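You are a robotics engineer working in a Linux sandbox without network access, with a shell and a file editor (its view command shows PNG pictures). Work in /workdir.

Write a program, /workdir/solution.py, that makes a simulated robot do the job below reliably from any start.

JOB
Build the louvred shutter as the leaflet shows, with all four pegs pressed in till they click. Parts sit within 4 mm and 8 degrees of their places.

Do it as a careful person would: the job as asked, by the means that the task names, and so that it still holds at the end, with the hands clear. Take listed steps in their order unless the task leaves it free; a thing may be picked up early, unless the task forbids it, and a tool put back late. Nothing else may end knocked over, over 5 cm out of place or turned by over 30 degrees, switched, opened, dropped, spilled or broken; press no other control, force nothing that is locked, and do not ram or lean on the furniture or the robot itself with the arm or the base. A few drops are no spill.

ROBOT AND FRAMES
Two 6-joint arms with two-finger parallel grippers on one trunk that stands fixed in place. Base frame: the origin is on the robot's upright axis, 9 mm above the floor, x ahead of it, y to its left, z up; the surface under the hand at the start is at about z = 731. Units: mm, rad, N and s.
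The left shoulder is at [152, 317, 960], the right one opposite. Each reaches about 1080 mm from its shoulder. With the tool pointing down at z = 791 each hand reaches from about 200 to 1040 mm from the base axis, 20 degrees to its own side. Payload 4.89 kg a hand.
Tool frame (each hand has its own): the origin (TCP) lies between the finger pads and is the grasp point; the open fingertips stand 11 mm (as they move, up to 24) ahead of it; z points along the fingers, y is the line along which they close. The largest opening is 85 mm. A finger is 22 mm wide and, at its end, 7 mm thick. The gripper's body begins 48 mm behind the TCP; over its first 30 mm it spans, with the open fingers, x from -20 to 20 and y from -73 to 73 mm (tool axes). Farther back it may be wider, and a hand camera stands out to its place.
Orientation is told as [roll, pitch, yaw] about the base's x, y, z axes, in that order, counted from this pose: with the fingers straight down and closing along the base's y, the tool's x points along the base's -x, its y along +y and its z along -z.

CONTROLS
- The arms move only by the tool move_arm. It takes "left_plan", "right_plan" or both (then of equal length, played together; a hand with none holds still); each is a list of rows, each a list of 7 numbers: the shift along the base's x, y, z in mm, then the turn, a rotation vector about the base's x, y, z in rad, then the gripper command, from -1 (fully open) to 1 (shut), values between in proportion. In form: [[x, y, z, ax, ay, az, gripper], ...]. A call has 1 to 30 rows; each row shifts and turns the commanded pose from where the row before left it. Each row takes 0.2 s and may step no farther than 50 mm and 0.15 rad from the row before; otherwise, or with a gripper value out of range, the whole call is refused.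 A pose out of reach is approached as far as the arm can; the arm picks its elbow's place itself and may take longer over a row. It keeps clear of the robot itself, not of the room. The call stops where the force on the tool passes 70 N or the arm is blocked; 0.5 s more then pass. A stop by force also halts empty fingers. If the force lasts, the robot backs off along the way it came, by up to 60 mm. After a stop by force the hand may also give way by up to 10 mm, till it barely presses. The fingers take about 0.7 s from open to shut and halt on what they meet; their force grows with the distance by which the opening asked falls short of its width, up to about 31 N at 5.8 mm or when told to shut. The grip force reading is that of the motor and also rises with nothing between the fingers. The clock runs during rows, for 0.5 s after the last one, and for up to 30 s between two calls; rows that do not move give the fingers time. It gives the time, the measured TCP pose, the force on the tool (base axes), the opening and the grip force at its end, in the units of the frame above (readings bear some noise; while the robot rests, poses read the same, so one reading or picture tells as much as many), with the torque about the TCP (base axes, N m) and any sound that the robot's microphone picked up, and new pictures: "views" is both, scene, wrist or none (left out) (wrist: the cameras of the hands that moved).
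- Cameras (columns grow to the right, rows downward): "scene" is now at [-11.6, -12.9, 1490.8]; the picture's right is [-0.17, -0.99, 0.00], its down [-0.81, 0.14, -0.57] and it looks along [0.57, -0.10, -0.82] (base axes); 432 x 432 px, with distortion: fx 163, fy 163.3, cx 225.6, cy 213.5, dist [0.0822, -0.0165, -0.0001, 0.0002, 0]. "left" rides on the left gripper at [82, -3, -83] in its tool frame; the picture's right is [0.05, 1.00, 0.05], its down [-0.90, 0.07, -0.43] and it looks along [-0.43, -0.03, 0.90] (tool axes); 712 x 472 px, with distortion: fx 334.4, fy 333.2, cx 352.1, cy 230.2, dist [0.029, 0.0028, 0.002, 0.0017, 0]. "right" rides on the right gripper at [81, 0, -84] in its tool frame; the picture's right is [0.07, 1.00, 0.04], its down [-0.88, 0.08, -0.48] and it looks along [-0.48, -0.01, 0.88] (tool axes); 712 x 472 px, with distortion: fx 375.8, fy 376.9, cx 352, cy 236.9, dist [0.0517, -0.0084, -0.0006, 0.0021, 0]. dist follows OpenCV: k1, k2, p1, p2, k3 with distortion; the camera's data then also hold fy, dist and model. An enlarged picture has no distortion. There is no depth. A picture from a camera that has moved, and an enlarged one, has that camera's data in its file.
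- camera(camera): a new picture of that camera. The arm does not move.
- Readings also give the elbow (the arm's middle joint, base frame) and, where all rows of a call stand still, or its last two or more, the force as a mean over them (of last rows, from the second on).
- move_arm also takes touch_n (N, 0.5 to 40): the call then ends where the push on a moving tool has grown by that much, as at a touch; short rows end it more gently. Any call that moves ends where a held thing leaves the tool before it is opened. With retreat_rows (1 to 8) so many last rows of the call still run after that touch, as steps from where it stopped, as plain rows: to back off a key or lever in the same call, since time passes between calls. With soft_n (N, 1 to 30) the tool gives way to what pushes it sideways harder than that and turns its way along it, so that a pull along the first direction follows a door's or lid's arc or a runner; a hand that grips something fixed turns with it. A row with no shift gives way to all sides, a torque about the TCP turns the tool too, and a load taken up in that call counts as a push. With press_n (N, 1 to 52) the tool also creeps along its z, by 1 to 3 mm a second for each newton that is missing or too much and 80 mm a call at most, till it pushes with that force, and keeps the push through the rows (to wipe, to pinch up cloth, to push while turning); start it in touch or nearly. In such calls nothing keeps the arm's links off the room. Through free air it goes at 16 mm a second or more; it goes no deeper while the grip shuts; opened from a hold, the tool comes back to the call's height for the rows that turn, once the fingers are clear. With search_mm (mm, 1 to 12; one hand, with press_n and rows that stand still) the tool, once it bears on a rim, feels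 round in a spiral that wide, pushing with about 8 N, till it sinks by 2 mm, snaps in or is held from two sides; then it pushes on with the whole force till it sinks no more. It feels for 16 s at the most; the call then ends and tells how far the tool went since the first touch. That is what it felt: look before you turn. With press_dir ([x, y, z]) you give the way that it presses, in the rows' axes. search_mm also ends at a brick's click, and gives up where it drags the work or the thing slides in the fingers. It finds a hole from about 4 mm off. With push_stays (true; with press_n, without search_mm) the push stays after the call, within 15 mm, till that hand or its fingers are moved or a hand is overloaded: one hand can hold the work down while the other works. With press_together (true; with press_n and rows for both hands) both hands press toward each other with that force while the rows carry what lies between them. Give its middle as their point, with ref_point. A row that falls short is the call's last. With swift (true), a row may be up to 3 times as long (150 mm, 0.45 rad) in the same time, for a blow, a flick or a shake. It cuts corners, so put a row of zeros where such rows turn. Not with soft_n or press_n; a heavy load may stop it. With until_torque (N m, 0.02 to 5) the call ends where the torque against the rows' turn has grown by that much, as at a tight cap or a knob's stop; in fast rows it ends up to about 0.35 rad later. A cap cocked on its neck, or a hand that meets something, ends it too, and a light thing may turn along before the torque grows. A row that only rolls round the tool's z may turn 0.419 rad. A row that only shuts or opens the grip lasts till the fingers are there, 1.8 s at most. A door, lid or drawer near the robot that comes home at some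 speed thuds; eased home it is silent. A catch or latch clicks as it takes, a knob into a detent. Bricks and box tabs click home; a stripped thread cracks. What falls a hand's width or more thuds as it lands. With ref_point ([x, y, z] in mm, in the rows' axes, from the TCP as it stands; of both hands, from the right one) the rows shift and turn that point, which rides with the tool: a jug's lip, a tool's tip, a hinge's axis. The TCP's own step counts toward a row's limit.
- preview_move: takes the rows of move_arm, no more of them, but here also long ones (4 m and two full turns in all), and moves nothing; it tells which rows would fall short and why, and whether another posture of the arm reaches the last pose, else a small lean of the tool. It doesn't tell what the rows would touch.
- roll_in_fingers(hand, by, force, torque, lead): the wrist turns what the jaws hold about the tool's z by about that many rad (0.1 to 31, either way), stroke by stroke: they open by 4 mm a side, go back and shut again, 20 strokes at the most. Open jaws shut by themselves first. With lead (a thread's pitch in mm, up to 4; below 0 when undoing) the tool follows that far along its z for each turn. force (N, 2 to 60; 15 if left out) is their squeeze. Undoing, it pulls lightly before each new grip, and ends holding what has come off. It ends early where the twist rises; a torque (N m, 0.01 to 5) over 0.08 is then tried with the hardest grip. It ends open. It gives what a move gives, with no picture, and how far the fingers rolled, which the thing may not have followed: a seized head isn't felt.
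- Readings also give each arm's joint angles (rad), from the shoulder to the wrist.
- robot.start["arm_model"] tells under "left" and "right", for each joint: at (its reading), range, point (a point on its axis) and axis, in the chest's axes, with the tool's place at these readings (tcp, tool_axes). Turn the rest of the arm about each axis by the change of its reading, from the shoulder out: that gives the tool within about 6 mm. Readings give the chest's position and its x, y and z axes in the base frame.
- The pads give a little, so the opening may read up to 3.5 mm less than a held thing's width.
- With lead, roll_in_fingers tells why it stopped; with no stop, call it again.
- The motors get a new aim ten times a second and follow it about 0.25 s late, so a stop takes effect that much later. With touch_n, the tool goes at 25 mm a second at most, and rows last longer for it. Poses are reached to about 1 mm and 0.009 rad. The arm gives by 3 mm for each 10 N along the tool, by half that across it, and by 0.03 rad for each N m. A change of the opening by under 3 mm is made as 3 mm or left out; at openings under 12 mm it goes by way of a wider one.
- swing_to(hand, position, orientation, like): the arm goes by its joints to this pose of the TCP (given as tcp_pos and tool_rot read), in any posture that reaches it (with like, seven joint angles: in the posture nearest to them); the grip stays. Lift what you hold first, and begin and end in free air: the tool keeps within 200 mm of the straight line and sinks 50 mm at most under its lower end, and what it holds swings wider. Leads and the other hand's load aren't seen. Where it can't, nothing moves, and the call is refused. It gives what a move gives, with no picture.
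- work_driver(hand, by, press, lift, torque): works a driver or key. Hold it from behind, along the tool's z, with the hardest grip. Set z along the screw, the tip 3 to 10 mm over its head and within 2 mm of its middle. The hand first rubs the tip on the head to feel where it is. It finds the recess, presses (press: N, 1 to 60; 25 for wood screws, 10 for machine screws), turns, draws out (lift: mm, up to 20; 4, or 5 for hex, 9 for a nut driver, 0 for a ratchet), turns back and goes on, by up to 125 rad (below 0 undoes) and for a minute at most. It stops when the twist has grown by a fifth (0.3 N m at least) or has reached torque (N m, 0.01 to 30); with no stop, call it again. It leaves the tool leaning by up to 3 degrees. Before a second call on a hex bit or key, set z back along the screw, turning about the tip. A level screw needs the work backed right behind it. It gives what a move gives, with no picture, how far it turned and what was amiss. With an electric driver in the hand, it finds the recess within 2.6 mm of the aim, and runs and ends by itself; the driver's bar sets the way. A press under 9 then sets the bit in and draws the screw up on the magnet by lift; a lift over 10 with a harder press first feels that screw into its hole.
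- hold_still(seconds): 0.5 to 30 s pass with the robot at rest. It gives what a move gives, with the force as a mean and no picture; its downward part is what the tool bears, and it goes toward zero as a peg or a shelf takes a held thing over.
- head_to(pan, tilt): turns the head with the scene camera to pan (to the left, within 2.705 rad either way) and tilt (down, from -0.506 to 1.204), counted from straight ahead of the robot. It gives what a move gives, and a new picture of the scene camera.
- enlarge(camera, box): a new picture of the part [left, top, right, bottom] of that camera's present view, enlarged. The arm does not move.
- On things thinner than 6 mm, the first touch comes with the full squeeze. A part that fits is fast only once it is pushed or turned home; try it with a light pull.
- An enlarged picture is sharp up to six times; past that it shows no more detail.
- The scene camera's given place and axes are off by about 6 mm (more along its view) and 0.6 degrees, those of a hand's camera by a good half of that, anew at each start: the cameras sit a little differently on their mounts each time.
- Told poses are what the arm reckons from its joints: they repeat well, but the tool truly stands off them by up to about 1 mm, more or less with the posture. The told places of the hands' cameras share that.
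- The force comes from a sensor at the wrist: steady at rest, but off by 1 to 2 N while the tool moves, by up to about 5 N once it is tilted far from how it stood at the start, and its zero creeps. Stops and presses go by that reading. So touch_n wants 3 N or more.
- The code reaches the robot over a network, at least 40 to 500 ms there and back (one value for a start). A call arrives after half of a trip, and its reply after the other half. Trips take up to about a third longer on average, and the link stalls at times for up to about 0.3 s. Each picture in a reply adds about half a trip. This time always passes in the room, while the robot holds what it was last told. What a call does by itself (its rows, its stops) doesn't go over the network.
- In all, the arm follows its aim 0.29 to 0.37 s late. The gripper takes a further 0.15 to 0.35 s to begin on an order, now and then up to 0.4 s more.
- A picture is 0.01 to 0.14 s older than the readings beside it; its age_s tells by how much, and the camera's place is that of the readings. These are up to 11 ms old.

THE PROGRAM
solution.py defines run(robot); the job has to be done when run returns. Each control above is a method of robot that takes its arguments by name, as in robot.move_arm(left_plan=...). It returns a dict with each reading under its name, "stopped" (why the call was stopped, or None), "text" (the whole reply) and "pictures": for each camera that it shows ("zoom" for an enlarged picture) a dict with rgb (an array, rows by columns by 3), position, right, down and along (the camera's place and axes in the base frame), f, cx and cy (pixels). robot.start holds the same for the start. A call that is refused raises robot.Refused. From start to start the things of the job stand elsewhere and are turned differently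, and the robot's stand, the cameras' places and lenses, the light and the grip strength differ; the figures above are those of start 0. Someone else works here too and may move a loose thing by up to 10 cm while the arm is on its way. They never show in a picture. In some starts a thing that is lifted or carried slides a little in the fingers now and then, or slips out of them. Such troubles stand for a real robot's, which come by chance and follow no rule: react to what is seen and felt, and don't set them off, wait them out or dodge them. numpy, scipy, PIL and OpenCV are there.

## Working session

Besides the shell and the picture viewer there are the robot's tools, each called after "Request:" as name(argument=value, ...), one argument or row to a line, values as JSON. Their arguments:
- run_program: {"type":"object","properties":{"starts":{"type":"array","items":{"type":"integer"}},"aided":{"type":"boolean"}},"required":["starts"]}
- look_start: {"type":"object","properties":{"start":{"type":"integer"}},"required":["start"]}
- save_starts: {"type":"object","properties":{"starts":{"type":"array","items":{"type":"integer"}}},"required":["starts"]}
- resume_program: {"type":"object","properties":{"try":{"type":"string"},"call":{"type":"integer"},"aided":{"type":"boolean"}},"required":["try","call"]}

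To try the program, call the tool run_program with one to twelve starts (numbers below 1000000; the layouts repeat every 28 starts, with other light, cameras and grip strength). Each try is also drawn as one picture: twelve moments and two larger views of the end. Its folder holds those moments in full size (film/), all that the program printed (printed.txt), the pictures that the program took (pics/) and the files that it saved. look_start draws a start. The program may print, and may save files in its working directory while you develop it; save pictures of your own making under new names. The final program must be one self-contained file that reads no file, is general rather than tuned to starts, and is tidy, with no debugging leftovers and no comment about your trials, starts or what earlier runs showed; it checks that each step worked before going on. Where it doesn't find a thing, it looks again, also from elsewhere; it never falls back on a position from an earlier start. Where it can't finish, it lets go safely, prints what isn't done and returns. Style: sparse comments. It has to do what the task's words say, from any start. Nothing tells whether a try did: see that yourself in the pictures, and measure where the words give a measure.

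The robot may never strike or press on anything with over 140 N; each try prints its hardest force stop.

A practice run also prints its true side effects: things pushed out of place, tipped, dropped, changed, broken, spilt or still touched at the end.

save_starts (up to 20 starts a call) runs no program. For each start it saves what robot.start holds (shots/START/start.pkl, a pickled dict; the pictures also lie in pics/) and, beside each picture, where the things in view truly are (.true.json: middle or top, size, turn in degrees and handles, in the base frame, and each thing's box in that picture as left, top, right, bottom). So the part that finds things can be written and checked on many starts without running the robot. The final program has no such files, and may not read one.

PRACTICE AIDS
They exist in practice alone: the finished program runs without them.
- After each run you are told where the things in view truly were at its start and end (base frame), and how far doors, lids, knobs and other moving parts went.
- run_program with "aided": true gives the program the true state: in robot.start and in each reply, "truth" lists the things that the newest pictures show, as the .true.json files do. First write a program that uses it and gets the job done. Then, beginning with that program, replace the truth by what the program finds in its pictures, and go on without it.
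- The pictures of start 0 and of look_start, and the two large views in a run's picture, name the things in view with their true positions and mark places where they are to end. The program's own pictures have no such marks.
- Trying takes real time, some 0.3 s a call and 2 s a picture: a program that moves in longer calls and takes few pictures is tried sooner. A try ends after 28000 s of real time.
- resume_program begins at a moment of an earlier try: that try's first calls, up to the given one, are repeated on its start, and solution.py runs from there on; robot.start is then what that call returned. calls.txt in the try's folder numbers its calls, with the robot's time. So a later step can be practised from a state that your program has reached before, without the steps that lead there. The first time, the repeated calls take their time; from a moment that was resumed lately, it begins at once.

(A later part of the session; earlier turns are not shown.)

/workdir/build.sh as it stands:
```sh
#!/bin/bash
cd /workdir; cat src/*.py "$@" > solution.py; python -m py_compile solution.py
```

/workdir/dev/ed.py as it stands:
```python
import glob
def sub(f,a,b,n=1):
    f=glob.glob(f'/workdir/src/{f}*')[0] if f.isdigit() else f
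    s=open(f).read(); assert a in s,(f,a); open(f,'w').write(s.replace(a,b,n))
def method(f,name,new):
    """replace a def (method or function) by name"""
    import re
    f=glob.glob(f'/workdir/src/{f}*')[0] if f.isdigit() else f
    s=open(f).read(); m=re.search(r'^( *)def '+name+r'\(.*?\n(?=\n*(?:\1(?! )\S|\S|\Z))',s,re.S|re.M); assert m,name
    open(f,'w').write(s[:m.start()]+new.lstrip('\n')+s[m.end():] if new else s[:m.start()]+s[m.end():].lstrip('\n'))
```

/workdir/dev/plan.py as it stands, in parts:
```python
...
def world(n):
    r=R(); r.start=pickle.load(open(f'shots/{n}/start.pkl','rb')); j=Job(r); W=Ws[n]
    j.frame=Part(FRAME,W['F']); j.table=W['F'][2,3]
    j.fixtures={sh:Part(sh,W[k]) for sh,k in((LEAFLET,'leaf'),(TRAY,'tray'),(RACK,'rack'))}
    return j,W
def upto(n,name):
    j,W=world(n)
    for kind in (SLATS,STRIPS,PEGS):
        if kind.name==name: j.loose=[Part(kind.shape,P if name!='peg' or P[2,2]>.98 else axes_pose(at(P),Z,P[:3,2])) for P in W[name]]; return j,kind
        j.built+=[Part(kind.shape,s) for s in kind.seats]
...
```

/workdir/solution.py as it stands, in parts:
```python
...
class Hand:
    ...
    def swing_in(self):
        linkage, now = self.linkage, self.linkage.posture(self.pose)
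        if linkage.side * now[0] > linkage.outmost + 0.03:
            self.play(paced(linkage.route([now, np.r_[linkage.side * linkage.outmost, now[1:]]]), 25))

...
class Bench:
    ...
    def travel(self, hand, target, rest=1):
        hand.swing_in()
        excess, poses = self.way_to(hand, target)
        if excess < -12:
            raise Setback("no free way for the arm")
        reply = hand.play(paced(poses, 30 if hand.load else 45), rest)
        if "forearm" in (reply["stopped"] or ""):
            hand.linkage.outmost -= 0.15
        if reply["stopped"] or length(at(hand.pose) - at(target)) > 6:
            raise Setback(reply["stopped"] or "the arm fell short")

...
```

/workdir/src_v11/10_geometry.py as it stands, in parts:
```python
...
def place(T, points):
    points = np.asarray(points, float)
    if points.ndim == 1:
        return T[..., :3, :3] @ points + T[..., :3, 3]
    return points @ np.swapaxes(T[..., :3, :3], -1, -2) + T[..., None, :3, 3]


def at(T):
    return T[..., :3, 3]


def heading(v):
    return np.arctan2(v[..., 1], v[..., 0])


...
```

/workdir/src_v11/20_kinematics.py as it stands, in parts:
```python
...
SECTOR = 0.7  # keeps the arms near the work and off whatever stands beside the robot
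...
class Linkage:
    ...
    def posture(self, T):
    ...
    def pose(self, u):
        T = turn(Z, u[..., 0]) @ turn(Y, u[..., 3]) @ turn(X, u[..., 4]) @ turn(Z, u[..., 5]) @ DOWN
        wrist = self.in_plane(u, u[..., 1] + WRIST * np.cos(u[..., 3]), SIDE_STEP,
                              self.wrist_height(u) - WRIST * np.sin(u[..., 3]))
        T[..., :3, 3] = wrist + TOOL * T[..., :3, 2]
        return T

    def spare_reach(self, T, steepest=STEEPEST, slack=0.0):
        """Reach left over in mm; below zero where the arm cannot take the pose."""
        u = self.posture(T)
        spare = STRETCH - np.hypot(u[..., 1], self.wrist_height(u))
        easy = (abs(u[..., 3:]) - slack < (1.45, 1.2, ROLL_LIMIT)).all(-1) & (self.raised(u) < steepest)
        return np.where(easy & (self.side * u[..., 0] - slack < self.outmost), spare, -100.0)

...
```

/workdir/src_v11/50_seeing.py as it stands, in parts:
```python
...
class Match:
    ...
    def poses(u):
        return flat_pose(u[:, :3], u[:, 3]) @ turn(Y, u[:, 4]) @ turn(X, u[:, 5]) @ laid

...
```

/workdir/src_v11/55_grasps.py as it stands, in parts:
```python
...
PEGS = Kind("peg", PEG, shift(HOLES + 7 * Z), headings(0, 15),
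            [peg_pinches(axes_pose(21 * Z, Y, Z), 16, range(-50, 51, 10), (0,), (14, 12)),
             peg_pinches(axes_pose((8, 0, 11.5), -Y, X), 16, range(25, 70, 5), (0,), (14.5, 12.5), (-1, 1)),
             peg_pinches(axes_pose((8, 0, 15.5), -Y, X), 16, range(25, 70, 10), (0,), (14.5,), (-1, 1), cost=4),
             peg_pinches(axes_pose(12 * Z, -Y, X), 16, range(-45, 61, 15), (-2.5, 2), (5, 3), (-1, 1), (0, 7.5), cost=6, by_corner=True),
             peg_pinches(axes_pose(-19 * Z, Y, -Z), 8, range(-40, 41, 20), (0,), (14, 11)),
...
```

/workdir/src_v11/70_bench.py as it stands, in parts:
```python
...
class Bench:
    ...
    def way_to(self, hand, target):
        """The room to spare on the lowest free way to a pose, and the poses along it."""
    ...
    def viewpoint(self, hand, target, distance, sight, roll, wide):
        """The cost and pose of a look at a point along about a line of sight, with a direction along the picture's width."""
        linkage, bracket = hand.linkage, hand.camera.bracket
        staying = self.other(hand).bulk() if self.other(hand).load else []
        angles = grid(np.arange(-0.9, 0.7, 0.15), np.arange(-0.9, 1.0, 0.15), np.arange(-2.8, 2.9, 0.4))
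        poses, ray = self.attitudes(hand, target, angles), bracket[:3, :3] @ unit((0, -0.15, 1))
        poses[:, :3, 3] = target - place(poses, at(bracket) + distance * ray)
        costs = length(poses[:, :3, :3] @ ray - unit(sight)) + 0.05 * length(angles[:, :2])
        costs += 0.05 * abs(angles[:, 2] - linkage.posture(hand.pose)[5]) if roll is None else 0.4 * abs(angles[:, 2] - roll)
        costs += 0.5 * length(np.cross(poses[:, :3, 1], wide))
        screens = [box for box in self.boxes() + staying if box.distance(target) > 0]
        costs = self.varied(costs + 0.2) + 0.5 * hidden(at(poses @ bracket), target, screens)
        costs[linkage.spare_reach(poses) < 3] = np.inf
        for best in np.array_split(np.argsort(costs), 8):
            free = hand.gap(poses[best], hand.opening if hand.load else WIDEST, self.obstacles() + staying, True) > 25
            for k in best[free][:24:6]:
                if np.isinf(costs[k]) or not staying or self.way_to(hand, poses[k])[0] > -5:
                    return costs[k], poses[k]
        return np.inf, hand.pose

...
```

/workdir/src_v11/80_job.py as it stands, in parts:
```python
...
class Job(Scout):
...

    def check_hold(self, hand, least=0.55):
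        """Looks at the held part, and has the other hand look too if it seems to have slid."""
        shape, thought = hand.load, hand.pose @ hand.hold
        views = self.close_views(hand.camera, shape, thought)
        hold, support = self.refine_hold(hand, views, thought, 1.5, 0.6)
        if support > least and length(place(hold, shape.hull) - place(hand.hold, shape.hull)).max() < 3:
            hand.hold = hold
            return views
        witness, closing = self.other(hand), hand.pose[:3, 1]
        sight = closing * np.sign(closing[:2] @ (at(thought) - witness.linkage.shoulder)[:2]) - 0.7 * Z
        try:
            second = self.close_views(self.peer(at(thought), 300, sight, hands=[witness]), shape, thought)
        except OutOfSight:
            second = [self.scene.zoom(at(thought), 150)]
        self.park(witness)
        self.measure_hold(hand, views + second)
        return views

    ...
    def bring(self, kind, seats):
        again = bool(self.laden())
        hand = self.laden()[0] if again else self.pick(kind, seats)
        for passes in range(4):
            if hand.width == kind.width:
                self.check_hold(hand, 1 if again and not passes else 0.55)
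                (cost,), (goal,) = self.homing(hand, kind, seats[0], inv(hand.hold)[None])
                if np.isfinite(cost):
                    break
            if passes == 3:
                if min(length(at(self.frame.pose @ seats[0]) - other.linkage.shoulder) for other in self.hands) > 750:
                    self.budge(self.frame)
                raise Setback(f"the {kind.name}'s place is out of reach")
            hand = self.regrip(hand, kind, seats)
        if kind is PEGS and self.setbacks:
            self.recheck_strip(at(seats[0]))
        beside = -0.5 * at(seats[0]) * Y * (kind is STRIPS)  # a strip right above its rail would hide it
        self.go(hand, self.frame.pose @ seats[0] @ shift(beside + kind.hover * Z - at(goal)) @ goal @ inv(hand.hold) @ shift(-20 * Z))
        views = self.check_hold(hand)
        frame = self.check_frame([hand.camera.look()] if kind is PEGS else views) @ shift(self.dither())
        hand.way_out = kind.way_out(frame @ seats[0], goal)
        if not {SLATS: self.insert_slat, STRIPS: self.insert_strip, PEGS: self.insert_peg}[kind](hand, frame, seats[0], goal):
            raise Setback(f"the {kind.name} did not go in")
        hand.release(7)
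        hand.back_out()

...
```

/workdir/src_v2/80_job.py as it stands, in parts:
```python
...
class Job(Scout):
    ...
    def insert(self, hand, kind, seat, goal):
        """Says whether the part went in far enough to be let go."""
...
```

View /workdir/v/a.png

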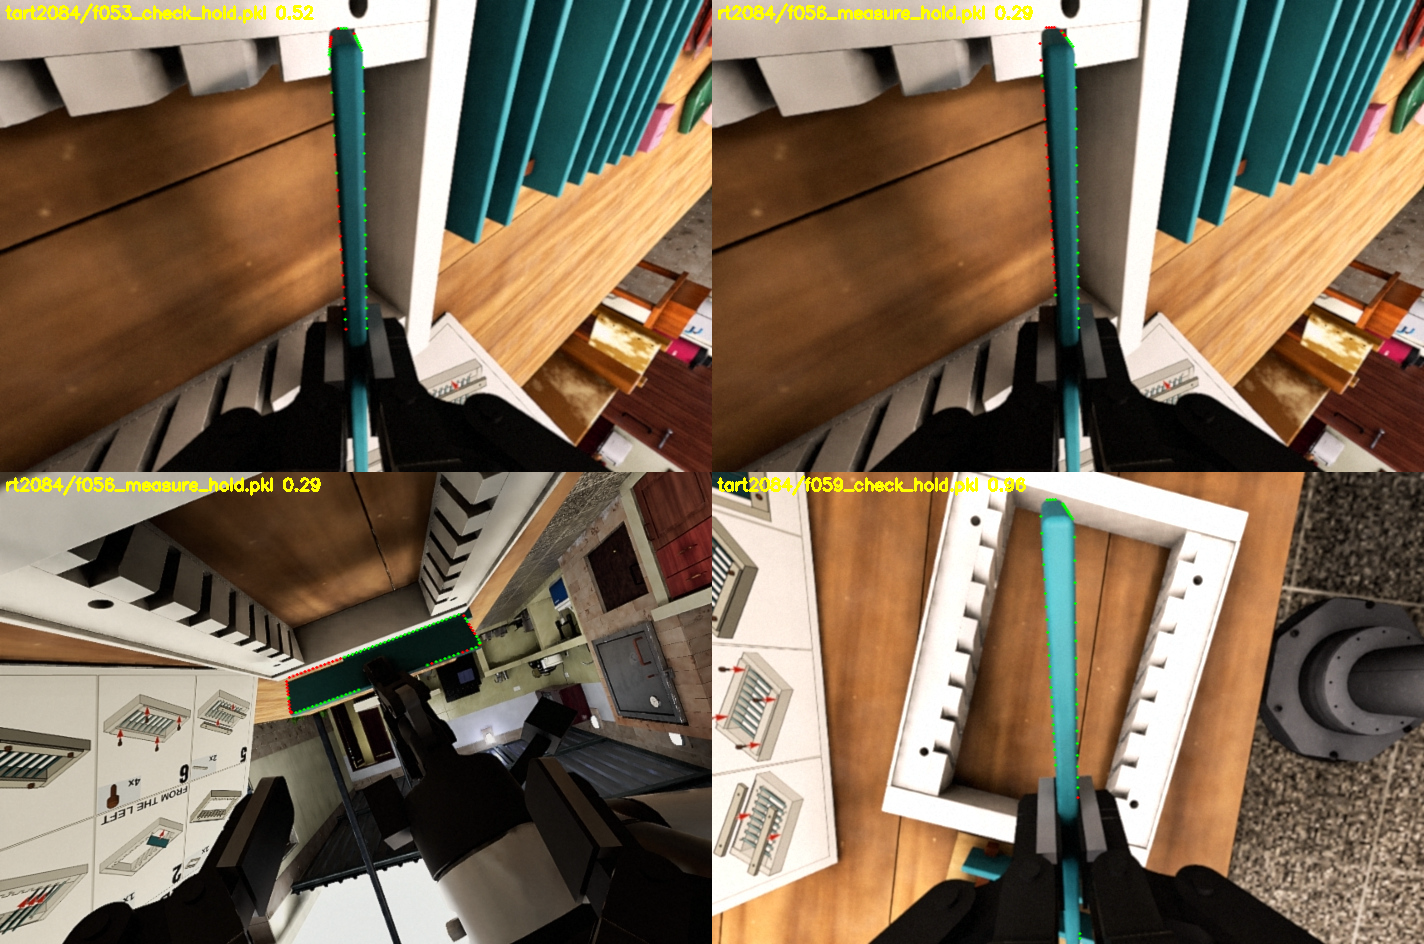

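```bash
cd /workdir && export OMP_NUM_THREADS=1 OPENBLAS_NUM_THREADS=1 && python - <<'E'
import sys; sys.path.insert(0,'dev')
from ed import *
sub('80',"        views = self.check_hold(hand)\n","        views = self.check_hold(hand, 0.55 - 0.05 * min(self.setbacks, 3))\n")
sub('80',"def check_hold(self, hand, least=0.55):","def check_hold(self, hand, least):")
sub('70',"if np.isinf(costs[k]) or not staying or self.way_to(hand, poses[k])[0] > -5:","if np.isinf(costs[k]) or self.way_to(hand, poses[k])[0] > (-5 if staying else -np.inf):")
E
grep -n "check_hold(" src/*.py
cat > dev/t51.py <<'E'
"""which postures have no route from/to ordinary ones"""
import sys; sys.path.insert(0,'/workdir/dev')
from plan import *
j,W=world(8); h=j.hands[1]; L=h.linkage; L.outmost=1.0; j.frame=None; j.fixtures={}
j.hands[0].pose=j.hands[0].linkage.pose(np.array((.6,500,950,0,0,0.)))
rng=np.random.default_rng(0); rows=[]
def rnd(lo,hi):
    while 1:
        u=np.array((rng.uniform(-.9,-.2),rng.uniform(lo,hi),rng.uniform(800,1000),rng.uniform(-.9,.7),rng.uniform(-.6,.6),rng.uniform(-2.8,2.8)))
        if L.spare_reach(L.pose(u))>3: return u
for k in range(400):
    a,b=rnd(350,700),rnd(60,420); h.pose=L.pose(a); e=j.way_to(h,L.pose(b))[0]; rows.append((b[1],np.isinf(e)))
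rows=np.array(rows)
for lo in range(60,420,30):
    m=(rows[:,0]>=lo)&(rows[:,0]<lo+30); print(lo,m.sum(),rows[m,1].sum())
E
time python dev/t51.py; grep -v "fit fit_frame\|check_tray" runs/046_start2082/log.txt | grep -B9 -A3 "SETBACK" | cut -c1-200 | head -60
```

```text
src/80_job.py:236:    def check_hold(self, hand, least):
src/80_job.py:343:            self.check_hold(hand, 0.35)
src/80_job.py:384:                self.check_hold(hand, 1 if again and not passes else 0.55)
src/80_job.py:397:        views = self.check_hold(hand, 0.55 - 0.05 * min(self.setbacks, 3))
60 13 2.0
90 12 4.0
120 21 7.0
150 14 2.0
180 18 1.0
210 17 0.0
240 24 2.0
270 21 1.0
300 52 0.0
330 60 1.0
360 70 0.0
390 78 0.0
[80 152s r221]   fit check_hold SLAT 0.73 d [-0.2  0.  -0.1] r[ 0.1 -1.  -0.1] true [ 0.5 -0.4 -0.2]
[81 154s r223] jaws left 13 -> 12.9 at [783.1   8.4 787.9] tilt 39 cam [-1.   0.1 -0.3]
[84 159s r229]   fit sitting SLAT 0.98 d [-0.   0.  -0.3] r[ 0.1 -0.  -0. ] true [-0.5 -0.  -1. ]
[84 159s r229] fill DONE 2
[84 159s r233] plan_pick left [823.3 341.3 773.6] grasp 130 [  0.  -21.6  24.5] w6 tilt 20 cam [-0.9 -0.  -0.3]
[90 173s r247] feel left [-0.2 -0.1 -0.2] F[-0.4  0.2  0.1]
[91 175s r249] jaws left 0 -> 6.0 at [802.3 341.3 798.3] tilt 20 cam [-0.9 -0.  -0.3]
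[93 177s r253]   fit check_hold SLAT 0.99 d [-0.1  0.3  0.2] r[ 0.1 -0.4 -0. ] true [-0.5 -0.1  0. ]
[94 179s r256]   ! left stopped in row 6 (left hand): the held thing left the tool; the commanded pose is now the measured one ['heard: thud'] F [-0.3, 0.9, -0.1] op 0.0
[94 179s r256] SETBACK play a part slipped from the fingers
[98 187s r267]   fit sitting SLAT 0.00 d [ 0.  0. 32.] r[-0.  0.  0.] true [-24.9  -0.  -50.6]
[107 202s r291] find SLAT missing 0 [824 197 774] [820 342 774] [823 414 774] [824 233 774] [825 161 774] [824 269 774]
[107 202s r294] plan_pick left [819.8 341.7 773.7] grasp 76 [ 0.   1.6 24.5] w6 tilt 20 cam [-0.9 -0.   0.3]
--
[142 277s r384] feel left [-0.4  0.9 -1. ] F[ 0.9 -0.8  1.8] load [11.2  4.1 60.9]
[143 278s r386] feel left [ 0.1 -0.2  1. ] F[1.8 1.  3. ] load [10.  -0.7 58.6]
[144 280s r390] feel left [ 2.2  0.9 -1.1] F[-1.3 -0.9  3. ] load [ 6.9 -2.3 54.8]
[145 282s r396]   ! left stopped in row 8 (left hand): touch  F [1.5, -0.7, 1.7] op 6.0
[145 282s r396] feel left [ -0.5  10.3 -16.1] F[ 1.5 -0.7  1.7] load [-4.1 -0.2 40.3]
[146 282s r397]   fit check_hold SLAT 0.68 d [-0.5  0.1 -0.2] r[ 0.2 -1.  -0.2] true [0.6 3.4 0.4]
[147 284s r400] jaws left 13 -> 12.9 at [790.6 -62.6 803. ] tilt 45 cam [-0.9  0.2 -0.4]
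[150 289s r406]   fit sitting SLAT 0.73 d [-0.2  0.  16.7] r[17.1  0.5 -0.1] true [ 0.1  4.4 -0.7]
[150 289s r406]   fit sitting SLAT 0.75 d [-0.1  0.   0. ] r[0.3 0.4 0. ] true [ 0.2  4.4 -0.8]
[150 289s r406] SETBACK fill the slat does not sit in its place
[154 296s r415]   fit sitting SLAT 0.63 d [-0.1 -0.  16.4] r[17.1  0.4 -0.1] true [ 0.2  4.4 -0.4]
[154 296s r415]   fit sitting SLAT 0.65 d [-0.1 -0.   0. ] r[0.3 0.3 0. ] true [ 0.3  4.4 -0.5]
[163 310s r436] find SLAT missing 0 [811 -44 780] [824 233 774] [823 413 774] [824 197 774] [825 161 774]
--
[283 568s r819] feel left [-1.  -0.3  0.3] F[0.9 0.8 0.3] load [130.   -0.3  59.4]
[284 570s r825] feel left [0.5 0.1 0.5] F[2.3 1.3 0.1] load [126.6  -0.9  53.8]
[285 571s r828] feel left [-0.4  0.1 -0.1] F[ 0.2  0.4 -0.1] load [122.9   0.4  48.9]
[286 571s r830]   fit check_hold SLAT 0.76 d [-0.2 -0.1 -0.2] r[0.1 0.3 0. ] true [-0.3 -0.6 -3.1]
[287 572s r834] jaws left 13 -> 12.9 at [ 767.1 -192.6  816.4] tilt 66 cam [-0.5  0.4 -0.7]
[290 578s r842]   fit sitting SLAT 0.89 d [ 0.3 -0.  15. ] r[-3.9 -0.2 -0. ] true [0.  0.2 0.2]
[293 591s r855] feel left [ 0.3 -0.7  0.2] F[ 0.  -0.5  0.6]
[294 593s r859] feel left [ 0.3  0.5 -2.2] F[ 0.1 -1.6  3.6]
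[294 593s r859] push_on 
[294 593s r859] SETBACK fill the slat sticks in its slot
[299 600s r871]   fit sitting SLAT 0.93 d [-0.   0.  -0.8] r[ 0. -0. -0.] true [-0.1 -0.6 -0.5]
[299 600s r871] fill DONE 8
[311 628s r907]   fit find_strips STRIP 0.97 d [-0.5  0.4 -0.7] r[ 0.8 -0.   0. ] true [ 0.6  0.1 -0.6]
real	0m2.873s
user	0m2.736s
sys	0m0.079s
```

```bash
cd /workdir && export OMP_NUM_THREADS=1 OPENBLAS_NUM_THREADS=1 && python - <<'E'
import sys; sys.path.insert(0,'dev')
from ed import *
sub('70',"        costs[linkage.spare_reach(poses) < 3] = np.inf\n","        folded = linkage.posture(poses)[:, 1] < 240\n        costs[folded | (linkage.spare_reach(poses) < 3)] = np.inf\n")
E
cat > dev/t52.py <<'E'
"""viewpoints for the usual looks in every layout: cost, wrist distance"""
import sys; sys.path.insert(0,'/workdir/dev')
from plan import *
for n in sorted(Ws):
    j,kind=upto(n,'peg'); out=[]; t=time.time()
    for h in j.hands:
        L=h.linkage; L.outmost=max(L.outmost,SECTOR+L.side*heading(at(j.frame.pose))); h.pose=L.pose(np.array((L.side*(L.outmost-.05),500,j.table+210,0,0,0.)))
    for h in j.hands:
        r=[j.viewpoint(h,place(j.frame.pose,42*Z),300,s,ro,0*X) for s,ro in (((0, -0.3, -1), 1.6), ((0.2, 0, -1), 0), ((0.6, 0.3, -1), 0.3), ((0, 0.3, -1), -1.6), ((0.5, 0, -1), -2.7))]
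        out.append(f"cal {max(c for c,_ in r):.2f}/{min(h.linkage.posture(p)[1] for _,p in r):.0f}")
    def best(*a): return min(((*j.viewpoint(h,*a,None,0*X),h) for h in j.hands),key=lambda o:o[0])
    for nm,r in dict(seat=[best(place(j.frame.pose@s,15*Z),220,(.6,0,-1)) for s in PEGS.seats],peg=[best(at(p.pose),230,s) for p in j.loose for s in((.6,0,-1),(0,0,-1))]).items():
        out.append(f"{nm} {max(o[0] for o in r):.2f}/{min(o[2].linkage.posture(o[1])[1] for o in r):.0f}")
    print(n,*out,f'{time.time()-t:.0f}s',flush=True)
E
timeout 500 python dev/t52.py
```

```text
0 cal 0.49/550 cal 0.32/380 seat 0.28/450 peg 0.75/282 1s
1 cal 0.43/505 cal 0.87/686 seat 0.32/530 peg 0.85/626 1s
2 cal 0.65/597 cal 0.53/482 seat 0.28/537 peg 0.84/472 1s
3 cal 0.31/387 cal 0.54/550 seat 0.29/580 peg 0.76/257 1s
4 cal 0.85/729 cal 0.32/313 seat 0.29/422 peg 0.76/283 1s
5 cal 0.58/573 cal 0.38/455 seat 0.27/533 peg 0.80/349 1s
6 cal 0.47/561 cal 0.47/456 seat 0.25/548 peg 0.84/484 1s
7 cal 0.54/546 cal 0.51/494 seat 0.31/585 peg 0.86/544 1s
8 cal 0.70/649 cal 0.33/347 seat 0.26/447 peg 0.75/342 1s
9 cal 0.68/657 cal 0.51/527 seat 0.31/753 peg 0.79/400 1s
10 cal 0.50/548 cal 0.44/479 seat 0.28/564 peg 0.83/461 1s
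11 cal 0.34/410 cal 0.46/522 seat 0.28/396 peg 0.80/435 1s
13 cal 0.46/544 cal 0.52/554 seat 0.28/588 peg 0.86/480 1s
14 cal 0.62/643 cal 0.54/562 seat 0.31/615 peg 0.86/488 1s
15 cal 0.33/449 cal 0.62/546 seat 0.27/492 peg 0.83/483 1s
16 cal 0.51/579 cal 0.41/488 seat 0.26/577 peg 0.78/336 1s
17 cal 0.33/424 cal 0.78/655 seat 0.28/444 peg 0.76/413 1s
18 cal 0.67/636 cal 0.34/423 seat 0.26/463 peg 0.76/324 1s
19 cal 0.65/579 cal 0.40/519 seat 0.29/547 peg 0.79/356 1s
20 cal 0.31/440 cal 0.62/548 seat 0.27/612 peg 0.84/482 1s
21 cal 0.63/594 cal 0.55/568 seat 0.32/613 peg 0.85/500 1s
22 cal 0.60/583 cal 0.36/438 seat 0.26/499 peg 0.77/299 1s
23 cal 0.63/587 cal 0.37/435 seat 0.29/523 peg 0.81/370 1s
24 cal 0.41/489 cal 0.48/547 seat 0.28/693 peg 0.79/450 1s
25 cal 0.64/619 cal 0.49/512 seat 0.30/551 peg 0.84/491 1s
27 cal 0.46/525 cal 0.59/536 seat 0.26/524 peg 0.77/306 1s
```

```bash
cd /workdir && python - <<'E'
import sys; sys.path.insert(0,'dev')
from ed import *
sub('70',"            hand.linkage.outmost -= 0.15\n","            hand.linkage.outmost -= 0.15\n            hand.swing_in()\n")
E
./build.sh && rm -rf src_v12 && cp -r src src_v12 && cp solution.py final_v12.py && diff final_v11.py final_v12.py
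```

```text
1124a1125
>             hand.swing_in()
1157c1158,1159
<         costs[linkage.spare_reach(poses) < 3] = np.inf
---
>         folded = linkage.posture(poses)[:, 1] < 240
>         costs[folded | (linkage.spare_reach(poses) < 3)] = np.inf
1161c1163
<                 if np.isinf(costs[k]) or not staying or self.way_to(hand, poses[k])[0] > -5:
---
>                 if np.isinf(costs[k]) or self.way_to(hand, poses[k])[0] > (-5 if staying else -np.inf):
1730c1732
<     def check_hold(self, hand, least=0.55):
---
>     def check_hold(self, hand, least):
1891c1893
<         views = self.check_hold(hand)
---
>         views = self.check_hold(hand, 0.55 - 0.05 * min(self.setbacks, 3))
```

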